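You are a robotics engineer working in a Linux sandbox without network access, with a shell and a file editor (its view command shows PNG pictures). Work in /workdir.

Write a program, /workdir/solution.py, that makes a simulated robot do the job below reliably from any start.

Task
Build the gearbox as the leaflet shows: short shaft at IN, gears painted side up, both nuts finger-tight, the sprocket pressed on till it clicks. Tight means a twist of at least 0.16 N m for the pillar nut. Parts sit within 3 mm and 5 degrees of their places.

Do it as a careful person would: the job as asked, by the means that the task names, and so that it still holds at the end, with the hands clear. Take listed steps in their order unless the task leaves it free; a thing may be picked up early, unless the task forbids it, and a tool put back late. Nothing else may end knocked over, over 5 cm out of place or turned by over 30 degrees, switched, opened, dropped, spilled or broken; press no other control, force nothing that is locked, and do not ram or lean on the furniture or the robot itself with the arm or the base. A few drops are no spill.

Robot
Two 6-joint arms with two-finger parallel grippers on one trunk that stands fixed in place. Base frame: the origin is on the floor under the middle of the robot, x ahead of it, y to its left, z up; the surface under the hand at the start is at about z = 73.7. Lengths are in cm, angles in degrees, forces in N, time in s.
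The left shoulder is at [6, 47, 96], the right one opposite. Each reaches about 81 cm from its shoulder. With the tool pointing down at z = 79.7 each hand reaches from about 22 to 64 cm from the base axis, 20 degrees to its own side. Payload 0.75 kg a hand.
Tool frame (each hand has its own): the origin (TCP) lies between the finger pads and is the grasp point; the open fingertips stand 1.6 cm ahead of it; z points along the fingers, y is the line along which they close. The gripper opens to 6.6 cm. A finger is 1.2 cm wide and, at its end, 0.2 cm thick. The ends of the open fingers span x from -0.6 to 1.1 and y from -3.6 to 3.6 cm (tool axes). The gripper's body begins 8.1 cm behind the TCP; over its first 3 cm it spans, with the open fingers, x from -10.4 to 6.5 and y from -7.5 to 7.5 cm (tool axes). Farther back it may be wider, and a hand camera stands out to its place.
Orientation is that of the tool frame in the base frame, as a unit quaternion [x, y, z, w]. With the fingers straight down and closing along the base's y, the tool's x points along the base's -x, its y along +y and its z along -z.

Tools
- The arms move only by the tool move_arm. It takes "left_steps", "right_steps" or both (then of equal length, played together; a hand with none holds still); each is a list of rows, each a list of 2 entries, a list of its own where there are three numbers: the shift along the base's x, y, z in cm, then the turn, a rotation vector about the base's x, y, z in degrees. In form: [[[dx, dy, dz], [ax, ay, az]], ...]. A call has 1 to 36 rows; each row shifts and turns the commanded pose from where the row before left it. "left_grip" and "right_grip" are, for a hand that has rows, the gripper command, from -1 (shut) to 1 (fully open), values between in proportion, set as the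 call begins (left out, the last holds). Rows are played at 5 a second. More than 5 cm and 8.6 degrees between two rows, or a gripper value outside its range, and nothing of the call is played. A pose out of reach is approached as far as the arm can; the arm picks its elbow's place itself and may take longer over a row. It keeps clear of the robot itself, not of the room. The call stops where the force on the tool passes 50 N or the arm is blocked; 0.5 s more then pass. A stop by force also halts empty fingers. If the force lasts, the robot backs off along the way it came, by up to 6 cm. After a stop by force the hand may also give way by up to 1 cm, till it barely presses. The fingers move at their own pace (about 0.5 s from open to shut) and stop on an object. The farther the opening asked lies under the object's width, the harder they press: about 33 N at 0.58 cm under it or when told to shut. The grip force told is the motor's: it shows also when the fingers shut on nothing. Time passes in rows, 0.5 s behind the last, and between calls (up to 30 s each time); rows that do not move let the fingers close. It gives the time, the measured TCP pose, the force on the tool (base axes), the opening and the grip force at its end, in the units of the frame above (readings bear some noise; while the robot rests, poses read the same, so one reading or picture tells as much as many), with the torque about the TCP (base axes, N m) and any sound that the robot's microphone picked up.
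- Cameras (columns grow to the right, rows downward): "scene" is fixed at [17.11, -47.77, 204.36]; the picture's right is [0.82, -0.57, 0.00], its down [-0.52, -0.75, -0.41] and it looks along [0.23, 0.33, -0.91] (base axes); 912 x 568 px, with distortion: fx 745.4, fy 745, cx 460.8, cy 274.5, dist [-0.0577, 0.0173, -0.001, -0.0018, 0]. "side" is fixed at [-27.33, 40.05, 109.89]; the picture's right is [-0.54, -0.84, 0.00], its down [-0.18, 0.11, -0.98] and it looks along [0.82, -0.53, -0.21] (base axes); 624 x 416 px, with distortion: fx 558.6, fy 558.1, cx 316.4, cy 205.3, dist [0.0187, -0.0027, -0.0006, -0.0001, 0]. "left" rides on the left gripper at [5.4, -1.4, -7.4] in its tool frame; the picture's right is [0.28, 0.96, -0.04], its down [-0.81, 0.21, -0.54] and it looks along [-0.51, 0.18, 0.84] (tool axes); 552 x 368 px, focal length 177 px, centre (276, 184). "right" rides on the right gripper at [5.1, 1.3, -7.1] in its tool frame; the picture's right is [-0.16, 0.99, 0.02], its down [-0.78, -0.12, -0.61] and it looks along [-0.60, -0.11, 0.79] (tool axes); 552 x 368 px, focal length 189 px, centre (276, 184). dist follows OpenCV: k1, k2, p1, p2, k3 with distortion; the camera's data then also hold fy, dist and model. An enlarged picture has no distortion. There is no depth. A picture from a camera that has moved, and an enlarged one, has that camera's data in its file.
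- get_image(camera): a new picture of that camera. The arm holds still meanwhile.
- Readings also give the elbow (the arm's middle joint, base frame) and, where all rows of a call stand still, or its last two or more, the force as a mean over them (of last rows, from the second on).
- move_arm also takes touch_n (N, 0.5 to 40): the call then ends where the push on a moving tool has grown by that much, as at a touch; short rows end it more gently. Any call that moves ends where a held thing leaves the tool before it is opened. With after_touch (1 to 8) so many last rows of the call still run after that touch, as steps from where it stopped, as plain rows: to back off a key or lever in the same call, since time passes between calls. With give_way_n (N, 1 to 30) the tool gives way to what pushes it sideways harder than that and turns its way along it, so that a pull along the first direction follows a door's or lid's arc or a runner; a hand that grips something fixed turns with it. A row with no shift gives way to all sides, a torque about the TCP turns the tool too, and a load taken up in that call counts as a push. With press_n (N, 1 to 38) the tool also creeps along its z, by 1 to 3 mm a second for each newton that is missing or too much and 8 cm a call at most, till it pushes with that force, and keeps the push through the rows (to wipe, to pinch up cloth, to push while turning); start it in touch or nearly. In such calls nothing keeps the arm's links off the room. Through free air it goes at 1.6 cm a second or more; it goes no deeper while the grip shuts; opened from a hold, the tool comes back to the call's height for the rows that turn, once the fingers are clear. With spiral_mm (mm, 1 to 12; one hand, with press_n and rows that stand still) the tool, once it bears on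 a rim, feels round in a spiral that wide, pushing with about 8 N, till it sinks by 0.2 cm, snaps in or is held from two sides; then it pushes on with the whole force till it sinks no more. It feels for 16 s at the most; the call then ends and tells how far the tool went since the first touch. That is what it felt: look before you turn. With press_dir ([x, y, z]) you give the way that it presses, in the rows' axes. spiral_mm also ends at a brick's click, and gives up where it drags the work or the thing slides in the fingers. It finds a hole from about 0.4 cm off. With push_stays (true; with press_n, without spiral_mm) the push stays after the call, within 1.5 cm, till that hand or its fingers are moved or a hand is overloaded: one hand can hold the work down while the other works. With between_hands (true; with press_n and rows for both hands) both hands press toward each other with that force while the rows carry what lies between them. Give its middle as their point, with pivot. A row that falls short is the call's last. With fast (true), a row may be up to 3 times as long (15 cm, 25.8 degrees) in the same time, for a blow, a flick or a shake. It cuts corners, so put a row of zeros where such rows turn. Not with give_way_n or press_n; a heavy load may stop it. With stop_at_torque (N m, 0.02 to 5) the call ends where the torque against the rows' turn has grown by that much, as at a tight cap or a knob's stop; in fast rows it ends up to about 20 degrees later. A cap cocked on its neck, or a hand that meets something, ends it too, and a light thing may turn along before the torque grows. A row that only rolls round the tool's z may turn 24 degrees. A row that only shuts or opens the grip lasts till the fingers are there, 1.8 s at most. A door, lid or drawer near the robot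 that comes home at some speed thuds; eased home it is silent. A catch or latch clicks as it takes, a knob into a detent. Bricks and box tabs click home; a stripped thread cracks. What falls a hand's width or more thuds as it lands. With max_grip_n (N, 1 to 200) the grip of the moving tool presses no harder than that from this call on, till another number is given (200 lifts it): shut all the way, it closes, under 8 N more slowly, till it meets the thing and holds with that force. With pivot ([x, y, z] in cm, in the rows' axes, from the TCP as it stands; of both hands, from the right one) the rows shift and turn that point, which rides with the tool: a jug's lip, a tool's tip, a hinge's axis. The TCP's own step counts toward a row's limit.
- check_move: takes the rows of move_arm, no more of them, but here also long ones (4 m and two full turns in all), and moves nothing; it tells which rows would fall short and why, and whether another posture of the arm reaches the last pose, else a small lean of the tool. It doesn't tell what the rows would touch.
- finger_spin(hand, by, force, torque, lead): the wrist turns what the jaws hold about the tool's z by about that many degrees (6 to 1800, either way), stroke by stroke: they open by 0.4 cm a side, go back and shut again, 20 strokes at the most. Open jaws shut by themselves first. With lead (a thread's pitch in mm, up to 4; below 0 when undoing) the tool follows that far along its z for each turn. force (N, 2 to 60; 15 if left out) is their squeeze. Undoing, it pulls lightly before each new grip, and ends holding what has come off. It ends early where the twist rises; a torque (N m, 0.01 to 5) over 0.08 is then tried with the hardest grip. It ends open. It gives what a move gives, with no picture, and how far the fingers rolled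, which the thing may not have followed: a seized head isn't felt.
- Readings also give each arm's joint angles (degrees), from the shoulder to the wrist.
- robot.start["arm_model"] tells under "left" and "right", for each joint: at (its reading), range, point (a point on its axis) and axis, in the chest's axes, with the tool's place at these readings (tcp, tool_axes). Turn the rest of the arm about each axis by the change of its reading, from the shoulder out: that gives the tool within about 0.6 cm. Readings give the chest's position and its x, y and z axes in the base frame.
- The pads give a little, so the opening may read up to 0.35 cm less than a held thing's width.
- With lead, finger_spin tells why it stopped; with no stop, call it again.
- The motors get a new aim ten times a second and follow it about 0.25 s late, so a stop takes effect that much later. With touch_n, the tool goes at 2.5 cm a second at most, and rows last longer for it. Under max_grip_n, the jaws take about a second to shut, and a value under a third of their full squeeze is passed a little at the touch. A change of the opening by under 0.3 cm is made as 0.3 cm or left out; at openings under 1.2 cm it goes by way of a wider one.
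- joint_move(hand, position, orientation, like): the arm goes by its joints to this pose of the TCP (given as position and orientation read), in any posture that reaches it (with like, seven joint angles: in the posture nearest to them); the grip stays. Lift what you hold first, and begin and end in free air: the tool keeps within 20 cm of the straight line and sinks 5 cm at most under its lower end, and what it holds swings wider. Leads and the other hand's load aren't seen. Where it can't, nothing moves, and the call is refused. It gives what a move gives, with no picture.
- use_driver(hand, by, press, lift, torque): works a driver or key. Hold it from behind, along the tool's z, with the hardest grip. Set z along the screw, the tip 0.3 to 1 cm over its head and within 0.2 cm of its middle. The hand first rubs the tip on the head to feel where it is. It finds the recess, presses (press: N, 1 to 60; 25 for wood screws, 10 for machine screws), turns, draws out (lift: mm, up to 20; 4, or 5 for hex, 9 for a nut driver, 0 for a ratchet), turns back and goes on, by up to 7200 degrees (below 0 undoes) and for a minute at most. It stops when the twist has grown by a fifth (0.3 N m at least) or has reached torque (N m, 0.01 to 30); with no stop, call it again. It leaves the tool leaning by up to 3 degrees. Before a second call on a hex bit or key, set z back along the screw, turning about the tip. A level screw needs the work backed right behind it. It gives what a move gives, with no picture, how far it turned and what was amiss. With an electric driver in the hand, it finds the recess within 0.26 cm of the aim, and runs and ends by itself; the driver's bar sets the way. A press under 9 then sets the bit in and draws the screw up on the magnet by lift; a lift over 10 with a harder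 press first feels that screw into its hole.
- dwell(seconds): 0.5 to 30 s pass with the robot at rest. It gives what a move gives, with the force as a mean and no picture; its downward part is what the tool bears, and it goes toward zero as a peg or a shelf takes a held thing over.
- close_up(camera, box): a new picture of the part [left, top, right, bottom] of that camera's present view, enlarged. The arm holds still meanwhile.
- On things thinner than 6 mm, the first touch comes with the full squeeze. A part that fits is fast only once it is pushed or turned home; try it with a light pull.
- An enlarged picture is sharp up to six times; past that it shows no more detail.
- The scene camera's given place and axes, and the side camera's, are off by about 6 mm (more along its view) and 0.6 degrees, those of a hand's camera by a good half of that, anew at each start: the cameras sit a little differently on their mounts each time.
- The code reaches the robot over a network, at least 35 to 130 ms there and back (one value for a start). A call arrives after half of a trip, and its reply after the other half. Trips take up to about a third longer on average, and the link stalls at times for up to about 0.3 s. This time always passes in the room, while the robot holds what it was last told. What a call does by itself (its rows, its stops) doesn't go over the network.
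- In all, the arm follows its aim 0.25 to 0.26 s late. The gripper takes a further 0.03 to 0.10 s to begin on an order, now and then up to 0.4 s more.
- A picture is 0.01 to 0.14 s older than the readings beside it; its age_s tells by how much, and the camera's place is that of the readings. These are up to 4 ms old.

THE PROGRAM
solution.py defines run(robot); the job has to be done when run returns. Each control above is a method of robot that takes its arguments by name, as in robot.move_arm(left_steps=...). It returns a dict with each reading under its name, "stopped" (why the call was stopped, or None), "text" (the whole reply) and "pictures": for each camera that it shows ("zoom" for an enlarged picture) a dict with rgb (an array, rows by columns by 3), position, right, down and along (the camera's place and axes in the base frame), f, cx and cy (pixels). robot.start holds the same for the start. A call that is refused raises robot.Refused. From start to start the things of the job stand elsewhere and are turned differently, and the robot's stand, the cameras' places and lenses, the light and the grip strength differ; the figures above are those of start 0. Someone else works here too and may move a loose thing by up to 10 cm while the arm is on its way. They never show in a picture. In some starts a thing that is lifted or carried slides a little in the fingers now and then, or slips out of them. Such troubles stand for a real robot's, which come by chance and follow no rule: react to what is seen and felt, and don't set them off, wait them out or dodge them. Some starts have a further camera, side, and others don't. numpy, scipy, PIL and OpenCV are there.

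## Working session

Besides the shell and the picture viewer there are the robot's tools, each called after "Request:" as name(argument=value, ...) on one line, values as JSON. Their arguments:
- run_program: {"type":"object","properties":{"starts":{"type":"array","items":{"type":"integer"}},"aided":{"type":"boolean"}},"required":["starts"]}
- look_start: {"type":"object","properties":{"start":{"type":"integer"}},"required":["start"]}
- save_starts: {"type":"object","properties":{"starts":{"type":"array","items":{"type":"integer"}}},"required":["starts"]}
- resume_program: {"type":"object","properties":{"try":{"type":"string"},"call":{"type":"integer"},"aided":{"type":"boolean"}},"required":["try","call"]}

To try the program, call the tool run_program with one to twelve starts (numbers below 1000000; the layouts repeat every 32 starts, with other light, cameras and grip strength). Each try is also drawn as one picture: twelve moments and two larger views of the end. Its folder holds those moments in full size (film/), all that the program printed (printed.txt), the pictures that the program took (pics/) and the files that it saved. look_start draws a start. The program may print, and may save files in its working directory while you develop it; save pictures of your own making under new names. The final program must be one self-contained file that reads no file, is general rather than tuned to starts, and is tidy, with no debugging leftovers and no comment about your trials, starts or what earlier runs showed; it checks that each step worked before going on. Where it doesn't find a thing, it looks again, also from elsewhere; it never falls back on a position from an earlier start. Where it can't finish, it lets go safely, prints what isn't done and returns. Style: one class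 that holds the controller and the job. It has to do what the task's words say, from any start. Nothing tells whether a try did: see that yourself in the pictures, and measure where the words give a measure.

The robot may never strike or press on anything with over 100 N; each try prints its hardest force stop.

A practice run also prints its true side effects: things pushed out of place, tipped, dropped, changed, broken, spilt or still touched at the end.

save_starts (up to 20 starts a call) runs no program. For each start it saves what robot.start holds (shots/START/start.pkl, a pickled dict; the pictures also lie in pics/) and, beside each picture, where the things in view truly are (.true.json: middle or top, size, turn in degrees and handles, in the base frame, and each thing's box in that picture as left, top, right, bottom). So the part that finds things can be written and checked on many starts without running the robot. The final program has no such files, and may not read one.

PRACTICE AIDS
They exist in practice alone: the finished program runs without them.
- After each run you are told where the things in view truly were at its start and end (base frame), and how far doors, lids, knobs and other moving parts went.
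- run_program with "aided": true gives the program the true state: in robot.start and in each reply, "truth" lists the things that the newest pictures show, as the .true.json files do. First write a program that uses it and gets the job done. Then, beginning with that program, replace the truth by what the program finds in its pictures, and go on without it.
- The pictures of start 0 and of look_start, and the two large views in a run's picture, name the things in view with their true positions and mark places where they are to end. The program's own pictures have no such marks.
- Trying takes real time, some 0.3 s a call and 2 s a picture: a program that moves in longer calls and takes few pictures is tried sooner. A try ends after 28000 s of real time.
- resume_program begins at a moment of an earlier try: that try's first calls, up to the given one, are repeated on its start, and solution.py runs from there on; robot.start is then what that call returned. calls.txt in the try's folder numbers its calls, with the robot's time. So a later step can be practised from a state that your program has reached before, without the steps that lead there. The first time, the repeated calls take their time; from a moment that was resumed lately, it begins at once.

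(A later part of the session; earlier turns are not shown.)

```bash
cd /workdir && cat src/10_head* src/20_math* src/25_edges* src/30_models*
```

```text
"""Builds the gearbox of the leaflet.  Lengths are in cm, angles in degrees.

The housing lies at the edge of the arms' reach, so parts are held with the tool leaning about its
closing line and the hand camera on top, from where it looks straight down on the fingertips.  The
arms' readings are only a first guess: every grasp and every fit is lined up by matching the edges
of the parts and of the housing in the hand camera's pictures.
"""
import re
from contextlib import suppress
from types import SimpleNamespace as Record

import cv2
import numpy as np
from scipy import ndimage
from scipy.spatial.transform import Rotation

SIDE = {"left": 1, "right": -1}
UP = np.array([0.0, 0.0, 1.0])


def turn(vector):
    return cv2.Rodrigues(np.radians(np.asarray(vector, float)))[0]


def turn_of(matrix):
    return Rotation.from_matrix(matrix[:3, :3]).as_rotvec(degrees=True)


def pose(place=(0, 0, 0), axes=np.eye(3)):
    frame = np.eye(4)
    frame[:3, :3], frame[:3, 3] = axes, place
    return frame


def about_y(angle):
    return pose(axes=turn([0, angle, 0]))


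def about_z(angle):
    return pose(axes=turn([0, 0, angle]))


def inverse(frame):
    return pose(-frame[:3, :3].T @ frame[:3, 3], frame[:3, :3].T)


def carry(frame, points):
    return np.asarray(points, float) @ frame[:3, :3].T + frame[:3, 3]


def raised(frame, height):
    return pose(UP * height) @ frame


def slanted(frame):
    return frame[2, 2] < np.cos(np.radians(4))


def heading(vector):
    return np.degrees(np.arctan2(vector[1], vector[0]))


def wrap(angle, period=360):
    return (angle + period / 2) % period - period / 2


def length(vectors):
    return np.linalg.norm(vectors, axis=-1)


def between(first, second, share):
    """The pose that lies a share of the way from the first pose to the second."""
    swing = turn_of(second @ inverse(first))
    place = first[:3, 3] + share * (second[:3, 3] - first[:3, 3])
    return pose(place, turn(share * swing) @ first[:3, :3])


# An edge model has a row for each sample: its point, its tangent (the inside lies to the left, seen
# from above) and the colour mix in which the inside is the brighter side.
ANY, LIGHT, DARK = (0, 0, 0), (0.33, 0.34, 0.33), (-0.33, -0.34, -0.33)
RED, YELLOW, BLUE = (0.7, -0.4, -0.3), (0.45, 0.25, -0.7), (-0.45, -0.25, 0.7)


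def edge_rows(points, tangents, tone):
    return np.hstack([points, np.broadcast_to(tangents, points.shape), np.broadcast_to(tone, points.shape)])


def moved(rows, frame):
    return np.hstack([carry(frame, rows[:, :3]), rows[:, 3:6] @ frame[:3, :3].T, rows[:, 6:]])


def circle(radius, z, tone=ANY, centre=(0, 0), count=36):
    angle = np.arange(count) * 2 * np.pi / count
    out = np.stack([np.cos(angle), np.sin(angle), 0 * angle], 1)
    return edge_rows(radius * out + [*centre, z], np.cross(UP, out), tone)


def line(start, end, tone=ANY, count=10):
    start, end = np.array(start, float), np.array(end, float)
    shares = (np.arange(count)[:, None] + 0.5) / count
    return edge_rows(start + shares * (end - start), (end - start) / length(end - start), tone)


def oblong(half_x, half_y, z, tone=ANY, centre=(0, 0), trim=0.0, counts=(10, 20)):
    rows = []
    for sign in (1, -1):
        for ends, count in zip(([[half_x - trim, half_y], [trim - half_x, half_y]],
                                [[half_x, trim - half_y], [half_x, half_y - trim]]), counts):
            rows.append(line(*[(*(sign * np.array(end) + centre), z) for end in ends], tone, count))
    return np.vstack(rows)


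def flanks(radius, low, high, eye, tone=ANY, centre=(0, 0), count=8):
    """The two outlines of an upright cylinder, with fewer samples if they are foreshortened."""
    toward = eye - (*centre, low)
    spread = np.degrees(np.arccos(min(1.0, radius / max(length(toward[:2]), 1e-6))))
    count = min(count, int(8 * (high - low) * length(toward[:2]) * np.sin(np.radians(spread)) / length(toward)))
    rows = []
    for sign, ends in ((1, (low, high)), (-1, (high, low))):
        foot = turn([0, 0, heading(toward) + sign * spread])[:2, 0] * radius + centre
        rows.append(line((*foot, ends[0]), (*foot, ends[1]), tone, count))
    return np.vstack(rows)


def solid(x, y, radius, low, high, half=(0, 0), yaw=0):
    """An upright prism: a rectangle of the given half sides, grown all round by the radius."""
    return np.array([x, y, radius, low, high, *half, yaw], float)


def set_up(solids, frame, scale):
    """The solids of a thing, scaled and moved to its pose."""
    placed = np.array(solids) * ([scale] * 7 + [1])
    placed[:, :2] = carry(frame, placed[:, :3] * [1, 1, 0])[:, :2]
    return placed + [0, 0, 0, frame[2, 3], frame[2, 3], 0, 0, heading(frame[:3, 0])]


def outside(solids, points):
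    """How far the points lie beside and above each solid, with the solids along the last axis."""
    x, y, radius, _, high, half_x, half_y, yaw = np.transpose(solids)
    dx, dy = points[..., 0] - x, points[..., 1] - y
    cos, sin = np.cos(np.radians(yaw)), np.sin(np.radians(yaw))
    u, v = np.abs(cos * dx + sin * dy) - half_x, np.abs(cos * dy - sin * dx) - half_y
    beside = np.hypot(np.maximum(u, 0), np.maximum(v, 0)) + np.minimum(np.maximum(u, v), 0) - radius
    return beside, points[..., 2] - high


def distance_to(solids, points):
    """Each point's distance to the nearest solid; below zero inside one."""
    beside, above = outside(solids, points[:, None])
    gaps = np.hypot(np.maximum(beside, 0), np.maximum(above, 0)) + np.minimum(np.maximum(beside, above), 0)
    return gaps.min(1, initial=9)


def in_sight(rows, eye, solids):
    """The rows of an edge model that no solid hides."""
    if not len(solids):
        return rows
    solids = np.array(solids)
    start, ray = rows[:, None, :3], (eye - rows[:, :3])[:, None]
    low, high = (np.clip((solids[:, k] - start[..., 2]) / ray[..., 2], 0, 1) for k in (3, 4))
    shares = low + np.linspace(0, 1, 9)[:, None, None] * (high - low)
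    beside = outside(solids, start + shares[..., None] * ray)[0]
    return rows[~((beside < -0.02) & (high - low > 0.004)).any((0, 2))]


def view_of(picture):
    axes = np.stack([picture["right"], picture["down"], picture["along"]], 1)
    focal = np.array([picture["f"], picture.get("fy", picture["f"])])
    centre = np.array([picture["cx"], picture["cy"]]) - 0.5
    image = cv2.GaussianBlur(picture["rgb"].astype(np.float32), (0, 0), 0.8)
    if "dist" in picture:
        lens = np.array([[focal[0], 0, centre[0]], [0, focal[1], centre[1]], [0, 0, 1]])
        image = cv2.undistort(image, lens, np.array(picture["dist"], float))
    return Record(image=image, frame=pose(picture["position"], Rotation.from_matrix(axes).as_matrix()),
                  focal=focal, centre=centre, masked=np.full(image.shape[:2], np.inf))


def project(view, points):
    """Pixels of points that are given in the camera's frame."""
    return points[..., :2] / np.maximum(points[..., 2:], 0.3) * view.focal + view.centre


def sample(image, pixels):
    flat = pixels.reshape(-1, pixels.shape[-2], 2).astype(np.float32)
    values = cv2.remap(image, flat, None, cv2.INTER_LINEAR, borderMode=cv2.BORDER_REPLICATE)
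    return values.reshape(pixels.shape[:-1] + image.shape[2:])


def masking(view, points, distance=0.0):
    """The view without what lies in the points' outline and beyond a distance."""
    outline = cv2.convexHull(np.round(project(view, np.reshape(points, (-1, 3)))).astype(np.int32))
    cover = cv2.fillConvexPoly(np.zeros(view.masked.shape, np.uint8), outline, 1)
    cover = cv2.polylines(cover, [outline], True, 1, 7)
    return Record(**{**vars(view), "masked": np.where(cover, np.minimum(view.masked, distance), view.masked)})


def visible(view, points):
    pixels, last = project(view, points), np.array(view.masked.shape[::-1]) - 1
    index = np.clip(np.round(pixels), 0, last).astype(int)
    inside = ((pixels > 3) & (pixels < last - 3)).all(-1) & (points[..., 2] > 1)
    return inside & (length(points) < view.masked[index[..., 1], index[..., 0]])


def draw_model(view, rows, frame):
    """Pixels, outward normals and rows of the model's samples that lie in the usable picture."""
    points = carry(frame, rows[:, :3])
    pixels = project(view, points)
    along = project(view, points + 0.01 * rows[:, 3:6] @ frame[:3, :3].T) - pixels
    along /= length(along)[:, None] + 1e-9
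    keep = visible(view, points)
    return pixels[keep], along[keep, ::-1] * [-1, 1], rows[keep]


def contrast(change, tones):
    """Strength of colour changes in the wanted mix; any change counts where no mix is given."""
    return np.where(tones.any(-1), (change * tones).sum(-1), 0.58 * length(change))


def find_edges(view, pixels, normals, tones, reach):
    """Offset along each normal to the likeliest edge, and its strength."""
    steps = np.arange(-int(reach) - 2, int(reach) + 3)
    across = np.array([-2.0, 0.0, 2.0])[:, None, None, None] * (normals[:, ::-1] * [1, -1])[:, None]
    colours = sample(view.image, pixels[:, None] + steps[:, None] * normals[:, None] + across).mean(0)
    response = contrast(colours[:, :-2] - colours[:, 2:], tones[:, None])
    left, middle, right = response[:, :-2], response[:, 1:-1], response[:, 2:]
    peaks = np.where((middle >= left) & (middle > right), np.maximum(middle, 0), 0)
    best = np.argmax(np.sqrt(peaks) * np.exp(-(steps[2:-2] / reach) ** 2), 1)
    left, middle, right, peak = (a[np.arange(len(best)), best] for a in (left, middle, right, peaks))
    return steps[2:-2][best] + np.clip(0.5 * (right - left) / (2 * middle - left - right + 1e-6), -0.5, 0.5), peak


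def fit_edges(views, model, frame, freedom, reaches=(8, 5, 3, 2), prior=None):
    """Refines a thing's pose in the camera's frame.  `model` gives its edges as seen from a point, and
    `freedom` says how far it may shift and turn from the prior, along and about its own axes."""
    prior = frame if prior is None else prior
    pull = np.diag(1 / np.square(freedom))
    support, normal_matrix = 0.0, pull
    for reach in reaches:
        rows = model(inverse(frame)[:3, 3])
        slopes, offsets, strengths = [np.zeros((0, 6))], [[]], [[]]
        for view in views:
            pixels, normals, seen = draw_model(view, rows, frame)
            if not len(seen):
                continue
            offset, strength = find_edges(view, pixels, normals, seen[:, 6:9], reach)
            points = carry(frame, seen[:, :3])
            side = normals * view.focal / points[:, 2:]
            way = np.column_stack([side, -(side * points[:, :2]).sum(1) / points[:, 2]]) @ frame[:3, :3]
            slopes.append(np.hstack([way, np.radians(np.cross(seen[:, :3], way))]))
            offsets.append(offset)
            strengths.append(strength)
        slopes, offsets, strengths = np.vstack(slopes), np.hstack(offsets), np.hstack(strengths)
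        if len(offsets) < 12:
            return Record(frame=frame, support=0.0, count=0, spread=np.diag(np.square(freedom)))
        drift = inverse(prior) @ frame
        drift = np.r_[drift[:3, 3], turn_of(drift)]
        step = np.zeros(6)
        for width in (reach, 0.6 * reach, 0.4 * reach, 0.3 * reach):
            weights = 0.5 * strengths ** 2 / (strengths ** 2 + 60) / (1 + ((offsets - slopes @ step) / width) ** 2) ** 2
            normal_matrix = slopes.T * weights @ slopes + pull
            step = np.linalg.solve(normal_matrix, slopes.T @ (weights * offsets) - pull @ drift)
        frame = frame @ pose(step[:3], turn(step[3:]))
        support = np.mean((np.abs(offsets - slopes @ step) < 1.0) & (strengths > 4))
    return Record(frame=frame, support=support, count=len(offsets), spread=np.linalg.inv(normal_matrix))


def merit(fit):
    """Ranks fits so that one gains nothing by hiding edges."""
    return fit.count * fit.support ** 2


def plan_of(views, frame, half, step):
    """The pictures laid onto the xy plane of a frame, as far as `half` from its origin; later ones lie on top."""
    counts = np.round(np.broadcast_to(half, 2) / step).astype(int)
    grid = np.mgrid[-counts[0]:counts[0] + 1, -counts[1]:counts[1] + 1, :1][..., 0].transpose(1, 2, 0) * step
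    image, seen = np.zeros(grid.shape, np.float32), np.zeros(grid.shape[:2], bool)
    points = carry(frame, grid)
    for view in views:
        if visible(view, points[::6, ::6]).any():
            inside = visible(view, points)
            blur = 0.4 * step * view.focal[0] / np.median(points[inside, 2])
            colours = sample(cv2.GaussianBlur(view.image, (0, 0), blur), project(view, points))
            exposure = (image[inside & seen].sum(0) + 1e4) / (colours[inside & seen].sum(0) + 1e4)
            image[inside] = colours[inside] * exposure
            seen |= inside
    seen = ndimage.binary_erosion(seen)
    return Record(image=image, slopes=np.array(np.gradient(image, axis=(0, 1))) * seen[..., None], seen=seen,
                  frame=frame, grid=grid, step=step, eye=inverse(frame)[:3, 3], layers={})


def match_edges(plan, rows):
    """For each place of a plan, the share of the model's edges that show if the model is shifted there."""
    flat = [plan.eye[:2] + (points[:, :2] - plan.eye[:2]) * plan.eye[2] / (plan.eye[2] - points[:, 2:])
            for points in (rows[:, :3], rows[:, :3] + 0.01 * rows[:, 3:6])]
    sectors = np.round((heading((flat[1] - flat[0]).T) + 90) / 15).astype(int) % 24
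    total, count = np.zeros((2, *plan.seen.shape), np.float32)
    for shift, sector, tone in zip(np.round(flat[0] / plan.step).astype(int), sectors, rows[:, 6:9]):
        key = (sector, *tone)
        if key not in plan.layers:
            slopes = (plan.slopes @ tone.astype(np.float32))[..., None] if tone.any() else 0.58 * plan.slopes
            inward = np.tensordot(turn([0, 0, 15 * sector])[:2, 0].astype(np.float32), slopes, 1)
            agreement = (inward * (np.abs(inward) if tone.any() else inward)).sum(-1) / ((slopes ** 2).sum((0, 3)) + 6)
            plan.layers[key] = np.maximum(agreement, 0) ** 2
        source, target = (tuple(slice(max(k, 0), max(size + min(k, 0), 0)) for k, size in zip(way, total.shape))
                          for way in (shift, -shift))
        total[target] += plan.layers[key][source]
        count[target] += plan.seen[source]
    return total / np.maximum(count, 0.6 * len(rows) + 1)



def matches(plan, model, level, reach, yaws):
    """The best poses, in the camera's frame, of a thing whose foot is `level` under a plan; the best first."""
    stances = [pose(-UP * level) @ about_z(yaw) for yaw in yaws]
    scores = np.array([match_edges(plan, moved(model(carry(inverse(stance), plan.eye)), stance)) for stance in stances])
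    best = scores.max(0) * (np.abs(plan.grid) <= reach).all(-1)
    peaks = np.argwhere((best == ndimage.maximum_filter(best, int(1.6 / plan.step))) & (best > 0))
    return [Record(score=best[i, j], frame=plan.frame @ pose(plan.grid[i, j]) @ stances[scores[:, i, j].argmax()])
            for i, j in sorted([*peaks, (0, 0)], key=lambda peak: -best[tuple(peak)])[:4]]


def paint_of(colour):
    hue, saturation, _ = cv2.cvtColor(np.float32([[colour]]), cv2.COLOR_RGB2HSV)[0, 0]
    for paint, middle, spread, least in ((RED, -5, 28, 0.3), (YELLOW, 50, 27, 0.22), (BLUE, 220, 35, 0.36)):
        if abs(wrap(hue - middle)) < spread and saturation > least:
            return paint
    return ANY


# The kit's measures hold at its largest size; the scale of the kit at hand is measured.  The housing's
# frame lies on the table under its middle, with y pointing to IN.
IN, OUT, STUD = 2.1, -2.1, 7.4
DECK, PILLAR_TOP, PLATE_TOP, STUD_TOP = 3.2, 8.3, 9.5, 10.7
HOUSING_SOLIDS = [solid(0, 0, 0, 0, 0.5, (5.7, 11.2)), solid(0, 0, 0.5, 0, 2.7, (3.67, 8.29)),
                  solid(0, 0, 0, 0, DECK, (3.7, 8.3))]
HOUSING_SOLIDS += [solid(0, y, 1.09, DECK, PILLAR_TOP - 0.03) for y in (STUD, -STUD)]
HOUSING_SOLIDS += [solid(0, y, 0.38, PILLAR_TOP, STUD_TOP - 0.1) for y in (STUD, -STUD)]
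HOUSING_SOLIDS += [solid(x, y, 0.5, 0, 0.95) for x in (4.755, -4.755) for y in (10.255, -10.255)]
RIB_SOLID = solid(0, 0, 0, 0, 2.75, (4.7, 7.7))
HOLDER_SOLIDS = [solid(0, 0, 0, 0, 2.55, (1.8, 5.0)), solid(0, 0, 0, 0, 0.55, (3.7, 1.15))]
SOCKETS = [(0, 2.8, 0.42), (0, -2.8, 0.42)]
LEAFLET_SOLIDS = [solid(9.5 + step, 0, 0, 0, 3 * step + 2.5, (9.5 - step, 23)) for step in range(9)]


def housing_edges(eye):
    rows = [oblong(5.7, 11.2, 0.5, ANY, trim=0.3), oblong(4.17, 8.79, 2.74, LIGHT, trim=0.8)]
    for sign in (1, -1):
        seat, pillar = (0, sign * IN), (0, sign * STUD)
        rows += [circle(0.51, 0.95, LIGHT, (sign * 4.755, y), 12) for y in (10.255, -10.255)]
        rows += [circle(1.485, DECK, YELLOW, seat), circle(0.72, DECK, BLUE, seat, 16),
                 circle(1.092, 8.28, ANY, pillar, 24), flanks(1.092, DECK, 8.28, eye, ANY, pillar),
                 circle(0.4, 10.6, ANY, pillar, 12), flanks(0.38, 8.3, 10.1, eye, DARK, pillar)]
        for y in np.arange(-3, 4) * 2.5:
            for ends in ([[4.68, -0.1], [4.68, 0.1]], [[4.3, -0.18], [4.55, -0.18]], [[4.55, 0.18], [4.3, 0.18]]):
                rows.append(line(*[(sign * dx, y + sign * dy, 2.75) for dx, dy in ends], LIGHT, 1))
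    return np.vstack(rows)


def holder_edges(_):
    rows = [oblong(1.81, 5.02, 2.55, YELLOW, trim=0.2)]
    for sign in (1, -1):
        rows += [circle(0.95, 2.88, BLUE, (0, sign * 2.8), 16), circle(0.46, 0.57, LIGHT, (sign * 3.0, 0), 12)]
    return np.vstack(rows)


def variant(kind, **changes):
    return Record(**{**vars(kind), **changes})


def assume(part, guise, frame):
    vars(part).update(vars(guise), frame=frame)


def upright(part):
    return variant(part, **vars(part.guises[0]))


# A kind of part is gripped across its `width` at the point `nip`, with one of its `leans` (the best first).  It looks
# the same every `period` degrees (0: all round), and shows its `paint` on the ring `face` (radius, height).  If it has
# fallen over, it is righted by a `roll` about the closing line and let go at the height `drop`.  A place where the
# share `hint` of its edges shows is worth a closer look, and there it counts as seen with the share `proof`.
STANDING = Record(paint=ANY, period=0, hint=0.46, proof=0.4, leans=(30, 24, 35, 17, 40, 10, 46, 53, 60), roll=0, drop=0)


def as_load(part):
    """A part that is only moved on the table: it is taken by its middle, and the tool may also lean backward."""
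    return variant(part, nip=part.nip * UP, leans=STANDING.leans + (-25, -32, -40))


def teeth(count, z, root, waist, tip, samples):
    """A ring of teeth, given by the radius and half width of a tooth at three places."""
    corners = [(radius, sign * half, z) for sign in (-1, 1) for radius, half in (root, waist, tip)[::-sign]]
    tooth = np.vstack([line(*corners[k:k + 2], ANY, 1 if k == 2 else samples) for k in (0, 2, 4)])
    return np.vstack([moved(tooth, about_z(360 * k / count)) for k in range(count)])


def silhouette(cylinders, eye, tone):
    rows = []
    for radius, low, high in cylinders:
        rows.append(flanks(radius, low, high, eye, tone, count=int(np.clip(7 * (high - low), 2, 22))))
        for z, sign in ((low, -1), (high, 1)):
            rim = circle(radius, z, np.multiply(tone, np.sign(eye[2] - z)), count=24)
            facing = np.cos(np.radians(heading(rim[:, :2].T) - heading(eye)))
            rows.append(rim[facing * sign * np.sign(eye[2] - z) < -0.3])
    return np.vstack(rows)


def lying(kind, cylinders, axis, tilt=0, hint=0.46):
    """A round part on its side, with its top toward y and its axis at a height."""
    rest = pose((0, kind.nip[2] - kind.height / 2, axis), turn([-90 - tilt, 0, 0])) @ pose(-kind.nip)
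    paint = kind.paint if kind.shape == "nut" else ANY
    inside = [solid(0, 0, radius - 0.01, low + 0.01, high - 0.01) for radius, low, high in cylinders]

    def edges(eye):
        eye = carry(inverse(rest), eye)
        rows = silhouette(cylinders, eye, paint)
        way = eye - rows[:, :3]
        beyond = rows[:, None, :3] + np.linspace(-2, 2, 41)[:, None] * (way / length(way)[:, None])[:, None]
        beside, above = outside(inside, beyond[..., None, :])
        return moved(rows[~((beside < 0) & (above < 0) & (beyond[..., 2:] > np.array(inside)[:, 3])).any((1, 2))], rest)

    body = solid(0, 0, 0, 0, 0.9 * axis, (0.4 * kind.width, kind.height / 2 - 0.15))
    return variant(kind, edges=edges, height=axis, nip=carry(rest, kind.nip) - UP * 0.25, face=(0.4, 1.5 * axis),
                   paint=paint, solids=[body], period=360, leans=(-46, -50, -40, -33), roll=90 + tilt,
                   hint=hint, proof=hint - 0.16)


def upside_down(kind, rows, **changes):
    solids = [solid(0, 0, radius, kind.height - high, kind.height - low - 0.05)
              for _, _, radius, low, high, *_ in kind.solids]
    kind = variant(kind, edges=lambda eye: rows, solids=solids, leans=(44, 38, 30), roll=-118, drop=3.8, hint=0.46)
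    return variant(kind, **changes)


def shaft_guises(name, height):
    def edges(eye):
        return np.vstack([circle(0.95, 2.47, count=48), circle(0.45, height, LIGHT, count=24),
                          circle(0.6, height - 0.15), flanks(0.6, 2.5, height - 0.2, eye, count=14),
                          flanks(0.6, 0.2, 2.2, eye, count=4)])
    kind = variant(STANDING, name=name, shape="shaft", edges=edges, height=height, width=1.2, nip=UP * (height - 1.7),
                   face=(0.3, height), solids=[solid(0, 0, 0.59, 0, height - 0.15), solid(0, 0, 0.95, 2.2, 2.47)])
    return [kind, lying(kind, [(0.6, 0.03, height - 0.03), (0.95, 2.2, 2.47)], 0.69, 3)]


def gear_guises(name, count, tone):
    pitch = 0.07 * count
    rows = np.vstack([circle(pitch - 0.214, 1.11, tone, count=48), circle(0.96, 1.25, np.negative(tone)),
                      circle(0.722, 1.4, DARK, count=24)])
    kind = variant(STANDING, name=name, shape="gear", edges=lambda eye: rows, height=1.4, width=2 * pitch,
                   nip=UP * 0.55, face=(pitch / 2 + 0.39, 1.11), paint=tone, hint=0.6, proof=0.7,
                   solids=[solid(0, 0, pitch + 0.12, 0.3, 1.1), solid(0, 0, 0.95, 0, 1.25)])
    tooth = (pitch - 0.12, 0.15), (pitch + 0.1, 0.06), (pitch + 0.13, 0.04)
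    back = np.vstack([circle(0.722, 1.4, DARK), teeth(count, 1.4, *tooth, 1)])
    return [kind, upside_down(kind, back, period=360 / count, paint=ANY),
            lying(kind, [(pitch + 0.05, 0, 1.1), (0.92, 1.1, 1.4)], pitch, hint=0.6)]


def bearing_guises():
    rows = np.vstack([circle(1.4, 1.16), circle(1.166, 1.3, DARK), circle(0.904, 1.3, LIGHT),
                      circle(0.62, 1.2, DARK, count=24)])
    kind = variant(STANDING, name="bearing", shape="bearing", edges=lambda eye: rows, height=1.3, width=2.8,
                   nip=UP * 0.5, face=(1.28, 1.3), hint=0.6, proof=0.5, solids=[solid(0, 0, 1.4, 0, 1.16)])
    return [kind, lying(kind, [(1.39, 0.06, 1.24)], 1.4)]


def plate_guises():
    rows = np.vstack([oblong(2.08, 8.56, 1.2, LIGHT, trim=0.2, counts=(8, 30))]
                     + [circle(1.505, 1.2, DARK, (0, y), 30) for y in (IN, OUT)]
                     + [circle(0.585, 1.2, DARK, (0, y), 20) for y in (STUD, -STUD)])
    return [variant(STANDING, name="plate", shape="plate", edges=lambda eye: rows, height=1.2, width=4.2, nip=UP * 0.5,
                    period=180, face=(0.3, 1.2), solids=[solid(0, 0, 0, 0, 1.2, (2.1, 8.6))])]


def nut_guises():
    rows = np.vstack([circle(0.622, 1.4, LIGHT), circle(0.397, 1.4, DARK), circle(0.845, 0.1, YELLOW)])
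    kind = variant(STANDING, name="nut", shape="nut", edges=lambda eye: rows, height=1.4, width=1.5, nip=UP * 0.7,
                   face=(0.51, 1.4), paint=YELLOW, proof=0.45,
                   solids=[solid(0, 0, 0.72, 0.3, 1.35), solid(0, 0, 0.84, 0, 0.1)])
    back = np.vstack([circle(0.845, 1.4, YELLOW), circle(0.38, 1.4, DARK)])
    return [kind, upside_down(kind, back, width=1.6, nip=UP * 0.8, roll=-90, drop=0.5),
            lying(kind, [(0.68, 0.22, 1.36), (0.845, 0, 0.2)], 0.78, 3)]


def sprocket_guises():
    tooth = (1.75, 0.32), (2.05, 0.22), (2.32, 0.1)
    rows = np.vstack([circle(0.72, 1.5, DARK, count=20), circle(1.171, 1.5, LIGHT, count=28),
                      teeth(14, 0.48, *tooth, 2)])
    kind = variant(STANDING, name="sprocket", shape="sprocket", edges=lambda eye: rows, height=1.5, width=2.5,
                   nip=UP * 0.85, period=360 / 14, face=(1.45, 0.5),
                   solids=[solid(0, 0, 2.3, 0, 0.4), solid(0, 0, 1.25, 0, 1.4)])
    back = np.vstack([circle(0.72, 1.5, DARK, count=20), teeth(14, 1.5, *tooth, 2)])
    return [kind, upside_down(kind, back, width=4.5, nip=UP * 0.9)]


def finger_corners(opening, sign, back):
    """A finger's cross-section at some distance from its tip: near outer, near inner, far inner, far outer."""
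    near, far = 0.809 + 0.196 * back, -0.186 - 0.353 * back
    inner, outer = sign * (opening / 2 + np.array([-0.011 + 0.098 * back, 0.16 + 0.448 * back]))
    return np.array([[x, y, 1.634 - back] for x, y in ((near, outer), (near, inner), (far, inner), (far, outer))])


def finger_root(opening, sign):
    profile = ((1.7, -3.2), (2.15, -3.6), (2.35, -4.4), (2.0, -7.0), (-2.5, -7.0), (-2.3, -3.2))
    return np.array([[x, sign * (opening / 2 + y), z] for x, z in profile for y in (0.65, 2.7)])


def finger_edges(opening):
    rows = []
    for sign in (1, -1):
        tip, root = finger_corners(opening, sign, 0), finger_corners(opening, sign, 2.5)
        for ends, count in (((root[0], tip[0]), 16), ((tip[1], tip[2]), 6), ((tip[2], root[2]), 16)):
            rows.append(line(*ends[::sign], DARK, count))
    return np.vstack(rows)


def gripper_balls(opening, camera):
    """Balls (x, y, z, radius) in the tool's frame that cover the gripper, with a margin away from the tips."""
    balls = [(*camera, 1.9)]
    for sign in (1, -1):
        for back in (0, 0.5, 1, 1.6, 2.3, 3, 3.8, 4.6, 5.4):
            corners = finger_corners(opening, sign, back)
            balls += [(*point, 0.05 * back) for point in np.vstack([corners, (corners + np.roll(corners, 1, 0)) / 2])]
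        balls += [(x, sign * (opening / 2 + 2), z, 1.6) for x in (-1.6, 0, 1.6) for z in (-4.8, -6.8)]
        balls += [(x * (1.9 - 0.1 * y), sign * y, -9.2, 1.7) for x in (-1, 0, 1) for y in (0.9, 2.7, 4.6, 6.5)]
        balls += [(x, sign * 1.2, z, 1.7) for x, z in ((-3.5, -11.5), (-6, -12.8), (-8, -12), (-10.1, -10.9),
                                                       (-10.8, -12.3), (-8.5, -14))]
    balls += [(0, 0, z, 4) for z in (-13, -16.5, -20)]
    return np.array(balls)
```

```bash
cd /workdir && cat src/47_survey* src/50_plan*
```

```text
    # ------------------------------------------------------------------ survey of the table

    def overview(self):
        """Parks the arms and takes a scene picture."""
        for arm in sorted(self.arms, key=lambda arm: arm is not self.busy):
            if np.abs(self.angles(arm) - PARKED).max() > 10:
                self.travel(arm, PARKED)
        self.busy = None
        return view_of(self.call("get_image", camera="scene")["pictures"]["scene"])

    def scan(self):
        """A scene picture, and enlarged ones of the table around the housing."""
        whole = self.latest = self.overview()
        size = np.array(whole.masked.shape[::-1])
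        table = np.mgrid[-30:30, -50:44, :1].reshape(3, -1).T
        pixels = project(whole, carry(inverse(whole.frame) @ self.housing, table))
        corners = [size * index * 2 // 9 for index in np.ndindex(4, 4)]
        boxes = [np.r_[corner, corner + size // 3].tolist() for corner in corners
                 if (np.abs(pixels - corner - size / 6) < size / 7).all(1).any()]
        return [whole] + [view_of(self.call("close_up", camera="scene", box=box)["pictures"]["zoom"]) for box in boxes]

    def peer(self, place, height, arms=None):
        """Brings a hand camera high over a place, with the fingers behind it; gives the arm."""
        options = []
        for arm in arms or self.able:
            balls = gripper_balls(6.6, arm.mount[:3, 3]) + [0, 0, 0, 1]
            for toward in range(0, 360, 10):
                tool = leaning(place - (7 if arm.held else 3) * about_z(toward)[:3, 0], toward, 32)
                tool = self.aloft(arm, tool) if arm.held else self.hover(arm, tool, height)
                away = length((carry(tool, NIP) - place)[:2])
                options.append((self.rate(arm, [tool], balls, self.obstacles()) + 0.2 * away, arm, tool))
        cost, arm, tool = min(options, key=lambda option: option[0])
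        if cost == np.inf:
            raise Setback("no hand camera gets over the place")
        self.reach_for(arm, tool, grip=None if arm.held else 6.6)
        return arm

    def tour(self, places, radius):
        """Yields a hand camera's pictures of places around the housing, each with the housing's pose in its frame."""
        for place in carry(self.housing, places):
            try:
                arm = self.peer(place, 17)
            except self.mishaps:
                continue
            yield self.look(arm, place + 3 * UP, radius), inverse(self.camera(arm)) @ self.housing

    def find_housing(self):
        """Looks for the housing with the scene camera, and failing that with each hand's camera."""
        model = self.model_of(housing_edges, HOUSING_SOLIDS)
        for arm in (None, *self.arms):
            if arm:
                self.reach_for(arm, leaning(carry(BENCH, (-8, 16 * arm.side, 28)), -60 * arm.side, 35), grip=6.6)
            view = self.snap(arm) if arm else self.overview()
            table = inverse(view.frame) @ BENCH
            best = max((self.search([view], model, table @ pose((x, y, 0)), 2.7, 12, 12.5, 0.3, range(-48, 49, 4))[0]
                        for x in (-10, 14) for y in range(-48, 49, 24)), key=lambda match: match.score)
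            self.note("scene housing", "%.2f" % best.score, (view.frame @ best.frame)[:3, 3])
            if best.score > 0.34:
                self.housing, self.doubt = view.frame @ best.frame, FIRST_DOUBT
                return
        raise Setback("the housing is nowhere to be seen")

    def align_scene(self, views):
        """Ties the scene camera to the housing, once the housing's pose and scale are measured."""
        model = self.model_of(housing_edges, HOUSING_SOLIDS)
        guess = self.search(views, model, inverse(views[0].frame) @ self.housing, 2.7, 5, 12.5, 0.15, (-1, 0, 1))[0]
        fit = fit_edges(views, model, guess.frame, [1, 1, 0.1, 0.05, 0.05, 2], (5, 4, 3))
        self.note("scene", guess.score, fit.support)
        self.scene = fit.frame

    def holder_matches(self, views, frame):
        model = self.model_of(holder_edges, HOLDER_SOLIDS)
        found = [self.search(views, model, frame @ pose((0, y, 0)), 2.5, 14, 6, 0.12, (-3, 0, 3)) for y in (-22, 22)]
        return sorted(sum(found, []), key=lambda match: -match.score)

    def find_shafts(self, views, frame):
        """Finds the holder, and tells its shafts apart by their heights and by the short one being the darker."""
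        best = self.holder_matches(views, frame)[0]
        model = self.model_of(holder_edges, HOLDER_SOLIDS)
        fit = fit_edges(views, model, best.frame, [1, 1, 0.2, 0.001, 0.001, 3], (4, 3, 2))
        sockets = [fit.frame @ pose(np.multiply(socket, self.scale)) for socket in SOCKETS]

        def likeness(order):
            shapes = [self.search(views, self.model_of(shaft.edges, shaft.solids), socket, shaft.height * self.scale,
                                  0.25, 5, 0.06)[0].score for shaft, socket in zip(self.parts, order)]
            dark, light = (self.colour_of(views, shaft, socket).sum() for shaft, socket in zip(self.parts, order))
            self.note("holder", best.score, fit.support, shapes, dark, light)
            return sum(shapes) + 0.5 * (light - dark) / (light + dark + 1)

        if best.score > 0.4 and fit.support > 0.55:
            self.fixtures.append(set_up(HOLDER_SOLIDS, self.housing @ inverse(frame) @ fit.frame, self.scale))
            for shaft, socket in zip(self.parts, max(sockets, sockets[::-1], key=likeness)):
                shaft.frame = shaft.socket = self.housing @ inverse(frame) @ socket
        else:
            self.note("no holder", best.score, fit.support)

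    def find_holder(self, views):
        """Has a hand camera look at the likeliest places of the holder, then at the rest of the table."""
        likely = [(inverse(self.scene) @ match.frame)[:3, 3] for match in self.holder_matches(views, self.scene)[:2]]
        for views, frame in self.tour(likely + LOOKOUTS, 8):
            self.find_shafts(views, frame)
            if self.parts[0].frame is not None:
                return
        raise Setback("the shafts are nowhere to be seen")

    def find_leaflet(self, view, beside):
        """A leaflet's foot is the long line at the back of the table at which the picture turns brightest."""
        feet = []
        for yaw in range(-30, 31, 2):
            plan = plan_of([view], self.scene @ pose((15, beside, 0)) @ about_z(yaw), (12, 40), 0.3)
            white = plan.image.min(-1)
            rise = (np.clip(white[3:] - white[:-3], 0, 60) - 25) * (plan.seen[3:] & plan.seen[:-3])
            rise = ndimage.uniform_filter1d(rise, 136, axis=1, mode="constant")
            feet.append((rise.max(), plan.frame @ pose(plan.grid[1:-2].reshape(-1, 3)[rise.argmax()])))
        rise, foot = max(feet, key=lambda foot: foot[0])
        self.note("leaflet", rise, carry(inverse(self.scene) @ foot, [[0, 20.5, 0], [0, -20.5, 0]])[:, :2].round().tolist())
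        if rise > 4:
            self.fixtures.append(set_up(LEAFLET_SOLIDS, self.housing @ inverse(self.scene) @ foot, 1))

    def find_clutter(self, views):
        """Marks the places where the picture has corners that no known thing accounts for."""
        plan = plan_of(views, self.scene @ pose((-3, -12, 0)), (19, 38), 0.2)
        tensor = ndimage.gaussian_filter(np.einsum("aijc,bijc->ijab", plan.slopes, plan.slopes), (2, 2, 0, 0))
        busy = ndimage.maximum_filter(np.linalg.eigvalsh(tensor)[..., 0] > 30, 3)[::5, ::5]
        camera = self.housing @ inverse(self.scene)
        known = np.vstack([self.solids(), *self.fixtures]) + solid(0, 0, 1.3, -1, 0.8)
        places = in_sight(carry(camera @ plan.frame, plan.grid[::5, ::5][busy]), camera[:3, 3], known)
        self.clutter = np.array([solid(x, y, 0.4, z, z + 3) for x, y, z in places]).reshape(-1, 8)

    def doubts(self, frame):
        """How often a part was sought at a place in vain."""
        return sum(length((frame - place)[:2, 3]) < 1.5 for place in self.misleading)

    def novelty(self, guise, frame):
        """The share of a part's place where the scene picture has changed since the start."""
        pixels = project(self.before, carry(self.scene @ inverse(self.housing) @ frame, self.outline(guise)))
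        then, now = (sample(view.image, pixels) / view.image[::8, ::8].mean() for view in (self.before, self.latest))
        return np.mean(length(now - then) > 0.14)

    def sightings_of(self, views, frame, guises):
        """Likely places of some kinds of part on the table, and after a setback also on the gearbox; `frame` is the
        housing's pose in the camera's frame."""
        sightings, ledges = [], [(0, y, z * self.scale) for y in (4, -4) for z in (DECK, PLATE_TOP) if self.upset]
        for middle in [*np.mgrid[-24:25:16, -44:37:16, :1].reshape(3, -1).T, *ledges]:
            tile = frame @ pose(middle + 1.2 * UP)
            fine, coarse = plan_of(views, tile, 11, 0.08), plan_of(views, tile, 17, 0.2)
            for guise in guises if fine.seen.any() else ():
                found = matches(coarse if self.size_of(guise) > 4 else fine, self.model_of(guise.edges, guise.solids),
                                1.2, 8, self.yaws_of(guise))
                for match in self.judge(views, guise, [match for match in found if match.score > 0.4]):
                    place = self.housing @ inverse(frame) @ match.frame
                    score = match.score * 0.75 ** self.doubts(place)
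                    score *= min(1, 1.4 * self.novelty(guise, place)) if guise.roll > 0 else 1
                    if score > guise.hint:
                        sightings.append(Record(score=score, guise=guise, frame=place))
        return sorted(sightings, key=lambda sighting: 0.15 * bool(sighting.guise.roll) - sighting.score)

    def is_plausible(self, sighting, eye):
        """Whether a part would have room and footing where it seems to be, and could be seen there."""
        place, known = sighting.frame[:3, 3], self.solids()[1:]
        beside, above = outside(np.vstack([known, *self.fixtures]) if sighting.score < 0.85 else known, place)
        footing = place[2] < self.housing[2, 3] + 1 or ((beside < 0.3) & (np.abs(above) < 0.3)).any()
        seen = len(in_sight(place[None] + UP * sighting.guise.height, eye, known))
        return footing and seen and (beside[above < -0.3] > 0.6).all()

    def find_parts(self, views, frame, wanted):
        """Gives the wanted parts their places.  Only one that has met with a setback may have fallen over."""
        guises = {(guise.name, guise.roll): guise for part in wanted for guise in part.guises
                  if guise.name in self.upset or not guise.roll and guise.shape != "shaft"}
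        for sighting in self.sightings_of(views, frame, guises.values()):
            guise, place = sighting.guise, sighting.frame
            part = next((part for part in wanted if part.name == guise.name and part.frame is None), None)
            if part and self.is_plausible(sighting, (self.housing @ inverse(frame))[:3, 3]):
                assume(part, guise, place)
                self.note("found", part.name, part.roll, "%.2f" % sighting.score, self.truly(part, place))

    def survey(self, views):
        """Finds all loose parts in the scene pictures, and those that don't show there with the hand cameras."""
        loose = [part for part in self.parts if part.stage == "loose"]
        for part in loose:
            assume(part, part.guises[0], None if part.socket is None or self.doubts(part.socket) else part.socket)
        self.find_parts(views, self.scene, loose)
        self.find_clutter(views)
        tour = self.tour(LOOKOUTS, 12)
        while any(part.frame is None for part in loose) and (sight := next(tour, None)):
            self.find_parts(*sight, [part for part in loose if part.frame is None])
        for part in loose:
            part.frame = part.socket if part.frame is None else part.frame

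    # ------------------------------------------------------------------ planning

    def obstacles(self, skip=None):
        return np.vstack([self.solids(skip), set_up([RIB_SOLID], self.housing, self.scale), PLATFORM, *self.fixtures])

    def clearance(self, arm, balls, tool, obstacles):
        """The least gap that the forearm and some balls that ride with the tool leave to obstacles and table."""
        wrist = tool[:3, 3] - arm.wrist * tool[:3, 2]
        elbow = (wrist + arm.shoulder) / 2 + UP * np.sqrt(max(arm.fore ** 2 - length(wrist - arm.shoulder) ** 2 / 4, 0))
        points = np.vstack([carry(tool, balls[:, :3]), np.linspace(wrist, elbow, 7)[1:5]])
        radii = np.r_[balls[:, 3], [3.5] * 4]
        gaps = distance_to(obstacles[outside(obstacles, tool[:3, 3])[0] < 30], points)
        floor = np.where(radii > 0.1, points[:, 2] - self.housing[2, 3], 9)
        return (np.minimum(gaps, floor) - radii).min()

    def awkwardness(self, arm, tool):
        """A cost that grows as a pose nears the joints' limits, the stretched elbow or the stretched wrist.  Only the
        shoulder, which sags that way by itself, may come close to its limit."""
        angles = self.solve(arm, tool)
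        if angles is None:
            return np.inf
        motors = angles - arm.errors[:6]
        least = np.maximum(arm.limits[:, 0], [-180, -180, 22, -150, 10, -180])
        room = np.r_[motors - least, arm.limits[:, 1] - motors]
        if room.min() < 0.4 or np.delete(room, 7).min() < 2.5:
            return np.inf
        return np.sum((8 / np.maximum(room, 2.3 + 0.08 * room)) ** 2) + 0.6 * (angles[5] < 0)

    def barred(self, arm, balls, tool):
        """Whether the arm, which goes by its motors' readings, would stop short of a pose to spare its platform."""
        angles = self.solve(arm, tool)
        believed = tool if angles is None else self.forward(arm, angles - arm.errors[:6])
        return (distance_to([PLATFORM], carry(believed, balls[:, :3])) - balls[:, 3]).min() < 0.1

    def rate(self, arm, tools, balls, obstacles, bound=np.inf):
        """The cost of passing through some poses, if it is under a bound.  Clutter, whose height is a guess, only
        adds to it."""
        awkwardness = cost = max(self.awkwardness(arm, tool) for tool in (tools[0], tools[-1]))
        for tool in tools:
            gap = self.clearance(arm, balls, tool, obstacles) if cost < bound else -1
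            cost = max(cost, awkwardness + 0.25 / (max(gap, 0) + 0.12) - 30 * min(gap, 0) + 60 * min(gap, 0) ** 2)
            if gap < -0.9 or cost >= bound or self.barred(arm, balls, tool):
                return np.inf
        for extra, weight in ((0, 8), (4, 2)):
            room = self.clearance(arm, balls, tools[0], self.clutter + solid(0, 0, 0, 0, extra))
            cost += weight * np.clip(0.5 - room, 0, 2)
        return cost

    @staticmethod
    def hover(arm, tool, height):
        """The tool raised by a height, and drawn toward the shoulder as far as the reach demands."""
        tool = raised(tool, height)
        wrist = tool[:3, 3] - arm.wrist * tool[:3, 2] - arm.shoulder
        excess = max(0, length(wrist[:2]) - np.sqrt((arm.upper + arm.fore - 0.5) ** 2 - wrist[2] ** 2))
        return pose(-excess * wrist * [1, 1, 0] / length(wrist[:2])) @ tool

    def aloft(self, arm, tool):
        """The tool raised until it clears the gearbox, and so does what it holds."""
        lowest = carry(tool @ arm.hold, self.outline(arm.held))[:, 2].min() if arm.held else carry(tool, NIP)[2]
        return self.hover(arm, tool, max(0, self.housing[2, 3] + 13.5 - lowest))

    def travel(self, arm, target, grip=None):
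        """Swings the arm to joint angles, by way of raised poses where the direct way is not clear."""
        if arm.adrift or np.abs(arm.bias).max() > 1.5:
            self.anchor(arm)
        balls = gripper_balls(max(self.opening(arm), grip or 0), arm.mount[:3, 3])
        if arm.held:
            balls = np.vstack([balls, np.insert(carry(arm.hold, self.outline(arm.held)), 3, 0.5, 1)])
        obstacles = np.vstack([self.obstacles(), self.clutter + solid(0, 0, 0, 0, 5)])
        ends, routes = [self.angles(arm), target], []
        for lift, tuck in ((0, 0), (4, 0), (8, 0), (8, 10), (14, 10), (14, 25), (25, 35)):
            stops = [ends[0]] + [end + [0, -lift - 0.5 * tuck, tuck, 0, 0, 0] for end in ends if lift] + [target]
            path = [angles for start, end in zip(stops, stops[1:]) for angles in self.sweep(start, end)]
            gaps = [self.clearance(arm, balls, self.forward(arm, angles), obstacles) for angles in ends[:1] + path]
            routes.append((min(gaps), path))
            if min(gaps) >= min(2.0, 0.8 * gaps[0], 0.8 * gaps[-1]):
                break
        self.note("travel", arm.hand, len(routes), "%.1f" % max(route[0] for route in routes))
        self.play(arm, max(routes, key=lambda route: route[0])[1], grip)

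    def reach_for(self, arm, tool, grip=None):
        """Brings a hand to a pose in free air, after the other one has made way."""
        if self.busy is not None and self.busy is not arm:
            self.travel(self.busy, WAITING)
        self.busy = arm
        self.travel(arm, self.joints_for(arm, tool), grip)

    def outline(self, part):
        """Points on the rims of a part's solids."""
        rims = [oblong(half_x, half_y, z, ANY, (x, y), -0.3, (3, 12)) if half_x else circle(radius, z, count=12)
                for x, y, radius, low, high, half_x, half_y, _ in part.solids for z in (low, high)]
        return np.vstack(rims)[:, :3] * self.scale

    def size_of(self, part):
        return length(self.outline(part)[:, :2]).max()

    def yaws_of(self, part):
        """The turns at which to look for a part."""
        return np.arange(0, part.period, min(part.period / 6, max(4, 12 / self.size_of(part)))) if part.period else [0]

    def seat_of(self, part):
        return self.housing @ pose(part.seat * self.scale)

    def entry_height(self, part):
        """How far over its seat a part first meets what it goes on or into."""
        top = {IN: 9.45, OUT: 11.05}.get(part.seat[1], STUD_TOP)
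        return (2.2 if part.shape == "shaft" else top - part.seat[2]) * self.scale

    def grasps(self, part, lean):
        """The ways to grip a part with a lean, in its own frame, each with a cost.  They differ by a turn about the
        part's axis, which is level if the part lies on its side."""
        nip, axis = part.nip * self.scale, pose(UP * part.height * self.scale)
        if part.roll > 0:
            return [(axis @ about_y(bank) @ inverse(axis) @ leaning(nip, 90, lean), (bank / 20) ** 2)
                    for bank in range(-36, 37, 9)]
        return [(leaning(nip, toward, lean), 0) for toward in range(90, 450, 180 if part.period == 180 else 5)]

    def best_grasp(self, arm, part, frame, lean, shift, slack, bound=np.inf):
        """The cost and pose of the best grip on a part that stands at a frame, with room for a shift from there."""
        width = part.width * self.scale
        balls = np.vstack([gripper_balls(opening, arm.mount[:3, 3]) for opening in (width, min(6.6, width + slack))])
        obstacles = self.obstacles(part)
        tools, extras = zip(*[(frame @ grasp, extra) for grasp, extra in self.grasps(part, lean)])
        costs = np.full(len(tools), np.inf)
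        for ease, index in sorted((self.awkwardness(arm, tool), index) for index, tool in enumerate(tools)):
            if ease < min(bound, *costs):
                poses = [pose(share * shift) @ tools[index] for share in (0, 0.5, 1)]
                costs[index] = extras[index] + self.rate(arm, poses, balls, obstacles, min(bound, *costs))
        return costs.min(), tools[costs.argmin()]

    def choose(self, part, start, end, shift=LIFT, relay=False):
        """The hand and lean that best suit both a part's place and the place that it is to go to."""
        options = [Record(cost=np.inf)]
        part, roll = (as_load(part), 0) if relay else (part, part.roll)
        for rank, lean in enumerate(part.leans):
            for arm in self.able if min(option.cost for option in options) > 0.1 * rank ** 2 + 0.8 else ():
                taking, grasp = self.best_grasp(arm, part, start, lean, LIFT, 1.2)
                if taking < np.inf:
                    taking *= 1 + part.misses.count((arm.hand, lean))
                    placing = self.best_grasp(arm, upright(part) if roll else part, end, lean + roll, shift, 0.6)[0]
                    options.append(Record(cost=taking + 1.5 * placing + 0.1 * rank ** 2, arm=arm, lean=lean, roll=roll,
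                                          nip=part.nip, grasp=grasp, end=end))
        return min(options, key=lambda option: option.cost)

    def refine(self, part, plan):
        """Fits a plan to where the part was seen.  In a tight place it also tries narrower fingers, other leans, and
        a grip that is higher up or farther out."""
        outward = turn([0, 0, heading(carry(inverse(part.frame), plan.arm.shoulder))]) @ [-1, 0, 1]
        trials = [(plan.lean + change, 0.3 * offset, 0.8)
                  for offset in (0 * UP, UP, outward) for change in (0, -1, 1, -2, 2, -3, 3, -4, 4)]
        plan.cost, plan.slack, nip = np.inf, 0.8, plan.nip
        for lean, offset, slack in [(plan.lean, 0 * UP, 1.2)] + trials:
            cost, grasp = self.best_grasp(plan.arm, variant(part, nip=nip + offset), part.frame, lean, LIFT, slack)
            cost += 12 * length(offset)
            if cost < plan.cost:
                vars(plan).update(cost=cost, lean=lean, nip=nip + offset, slack=slack, grasp=grasp)
            if plan.cost < AWKWARD:
                break
        self.note("refine", plan.cost, plan.lean, plan.nip, plan.slack)

    def plan_for(self, part, start):
        if part.roll < 0:
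            return Record(cost=np.inf)
        return self.choose(part, start, self.seat_of(part), UP * (self.entry_height(part) + 1.3))

    def hardship(self, part, frame, foreseen=True):
        """The least cost of picking a part up at a pose, if foreseen with the gearbox as it will stand by then."""
        earlier = self.parts[:[each is part for each in self.parts].index(True) * foreseen]
        fixtures, cost, load = self.fixtures, HOPELESS, as_load(part)
        self.fixtures = fixtures + [set_up(each.solids, self.seat_of(each), self.scale) for each in earlier]
        for lean in load.leans:
            for arm in self.able if cost > 1.5 else ():
                cost = min(cost, self.best_grasp(arm, load, frame, lean, LIFT, 1.2, cost)[0])
        self.fixtures = fixtures
        return cost

    def ways_out(self, part, obstacles):
        """Yields each free direction in which a part can slide to a handy place, with its distance and cost."""
        rim = carry(part.frame, self.outline(part))
        for toward in range(0, 360, 90 if part.period >= 180 else 15):
            way = (part.frame @ about_z(toward))[:3, 0]
            for distance in np.arange(2, 17, 1.5):
                if distance_to(obstacles, rim + distance * way).min() < -0.15:
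                    break
                cost = self.hardship(part, pose(distance * way) @ part.frame)
                if cost < (AWKWARD + HOPELESS) / 2:
                    yield way, distance, 2 * cost + 0.5 * distance
                if cost < 1.5:
                    break

    def behind(self, part, way):
        """Where a pusher sets out from to push a part some way."""
        start = pose(-((self.outline(part) @ part.frame[:3, :3].T @ way).max() + 0.6 + RUN_UP) * way) @ part.frame
        return raised(start, self.housing[2, 3] + 0.7 - start[2, 3])

    def plan_raking(self, part, rods):
        """How best to push a part to a handy place: with the shut fingertips, or else with the foot of a rod."""
        tips, plans = variant(part, width=0.2, nip=UP * -0.1, period=0, roll=0), [Record(cost=np.inf)]
        obstacles = np.vstack([self.obstacles(part), self.clutter])
        for way, distance, cost in sorted(self.ways_out(part, obstacles), key=lambda option: option[2]):
            start = self.behind(part, way)
            for pusher, effort in [(as_load(variant(tips, frame=start)), cost)] + [(rod, cost + 6) for rod in rods]:
                if distance_to(obstacles, start[None, :3, 3])[0] > 0.6 and effort < min(plan.cost for plan in plans):
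                    plan = self.choose(pusher, pusher.frame, start, distance * way)
                    plans.append(variant(plan, cost=plan.cost + effort, pusher=pusher, way=way, distance=distance))
        return min(plans, key=lambda plan: plan.cost)

    def free_spots(self, part):
        """Places on the table in front of the housing with room for a part; the most central first."""
        obstacles = np.vstack([self.obstacles(part), self.clutter])
        spots = [self.housing @ pose((x, y, 0)) @ about_z(yaw)
                 for x in np.arange(-19, -8, 2.5) for y in range(-21, 22, 3) for yaw in (0, 180)]
        spots = [spot for spot in spots if outside(obstacles, carry(spot, self.outline(part))[:, None])[0].min() > 2.2]
        return sorted(spots, key=lambda spot: max(length(spot[:3, 3] - arm.shoulder) for arm in self.able))

    def plan_strokes(self, nut):
        """The hand, lean and range of headings that allow the longest strokes on a nut."""
        seat, obstacles, options = self.seat_of(nut), self.obstacles(nut), []
        for arm in self.able:
            balls = gripper_balls(3.4, arm.mount[:3, 3])
            headings = heading(seat[:3, 3] - arm.shoulder) + np.arange(5, 360, 5)
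            for lean in (0, -12, -19, -26, -32, -38, -44):
                tools = [leaning(carry(seat, UP * 0.6), toward, lean) for toward in headings]
                costs = np.array([self.rate(arm, [tool, raised(tool, 2)], balls, obstacles) for tool in tools])
                runs, count = ndimage.label(costs < 4)
                for run in (headings[runs == k + 1] for k in range(count)):
                    span = min(300, (run[-1] - run[0] - 24) // 60 * 60)
                    options.append(Record(arm=arm, lean=lean, span=span, first=run.mean() + span / 2 + 12))
        best = max(options, key=lambda option: option.span + option.lean, default=Record(span=0))
        if best.span < 60:
            raise Setback("the nut is out of reach for turning")
        return best
```

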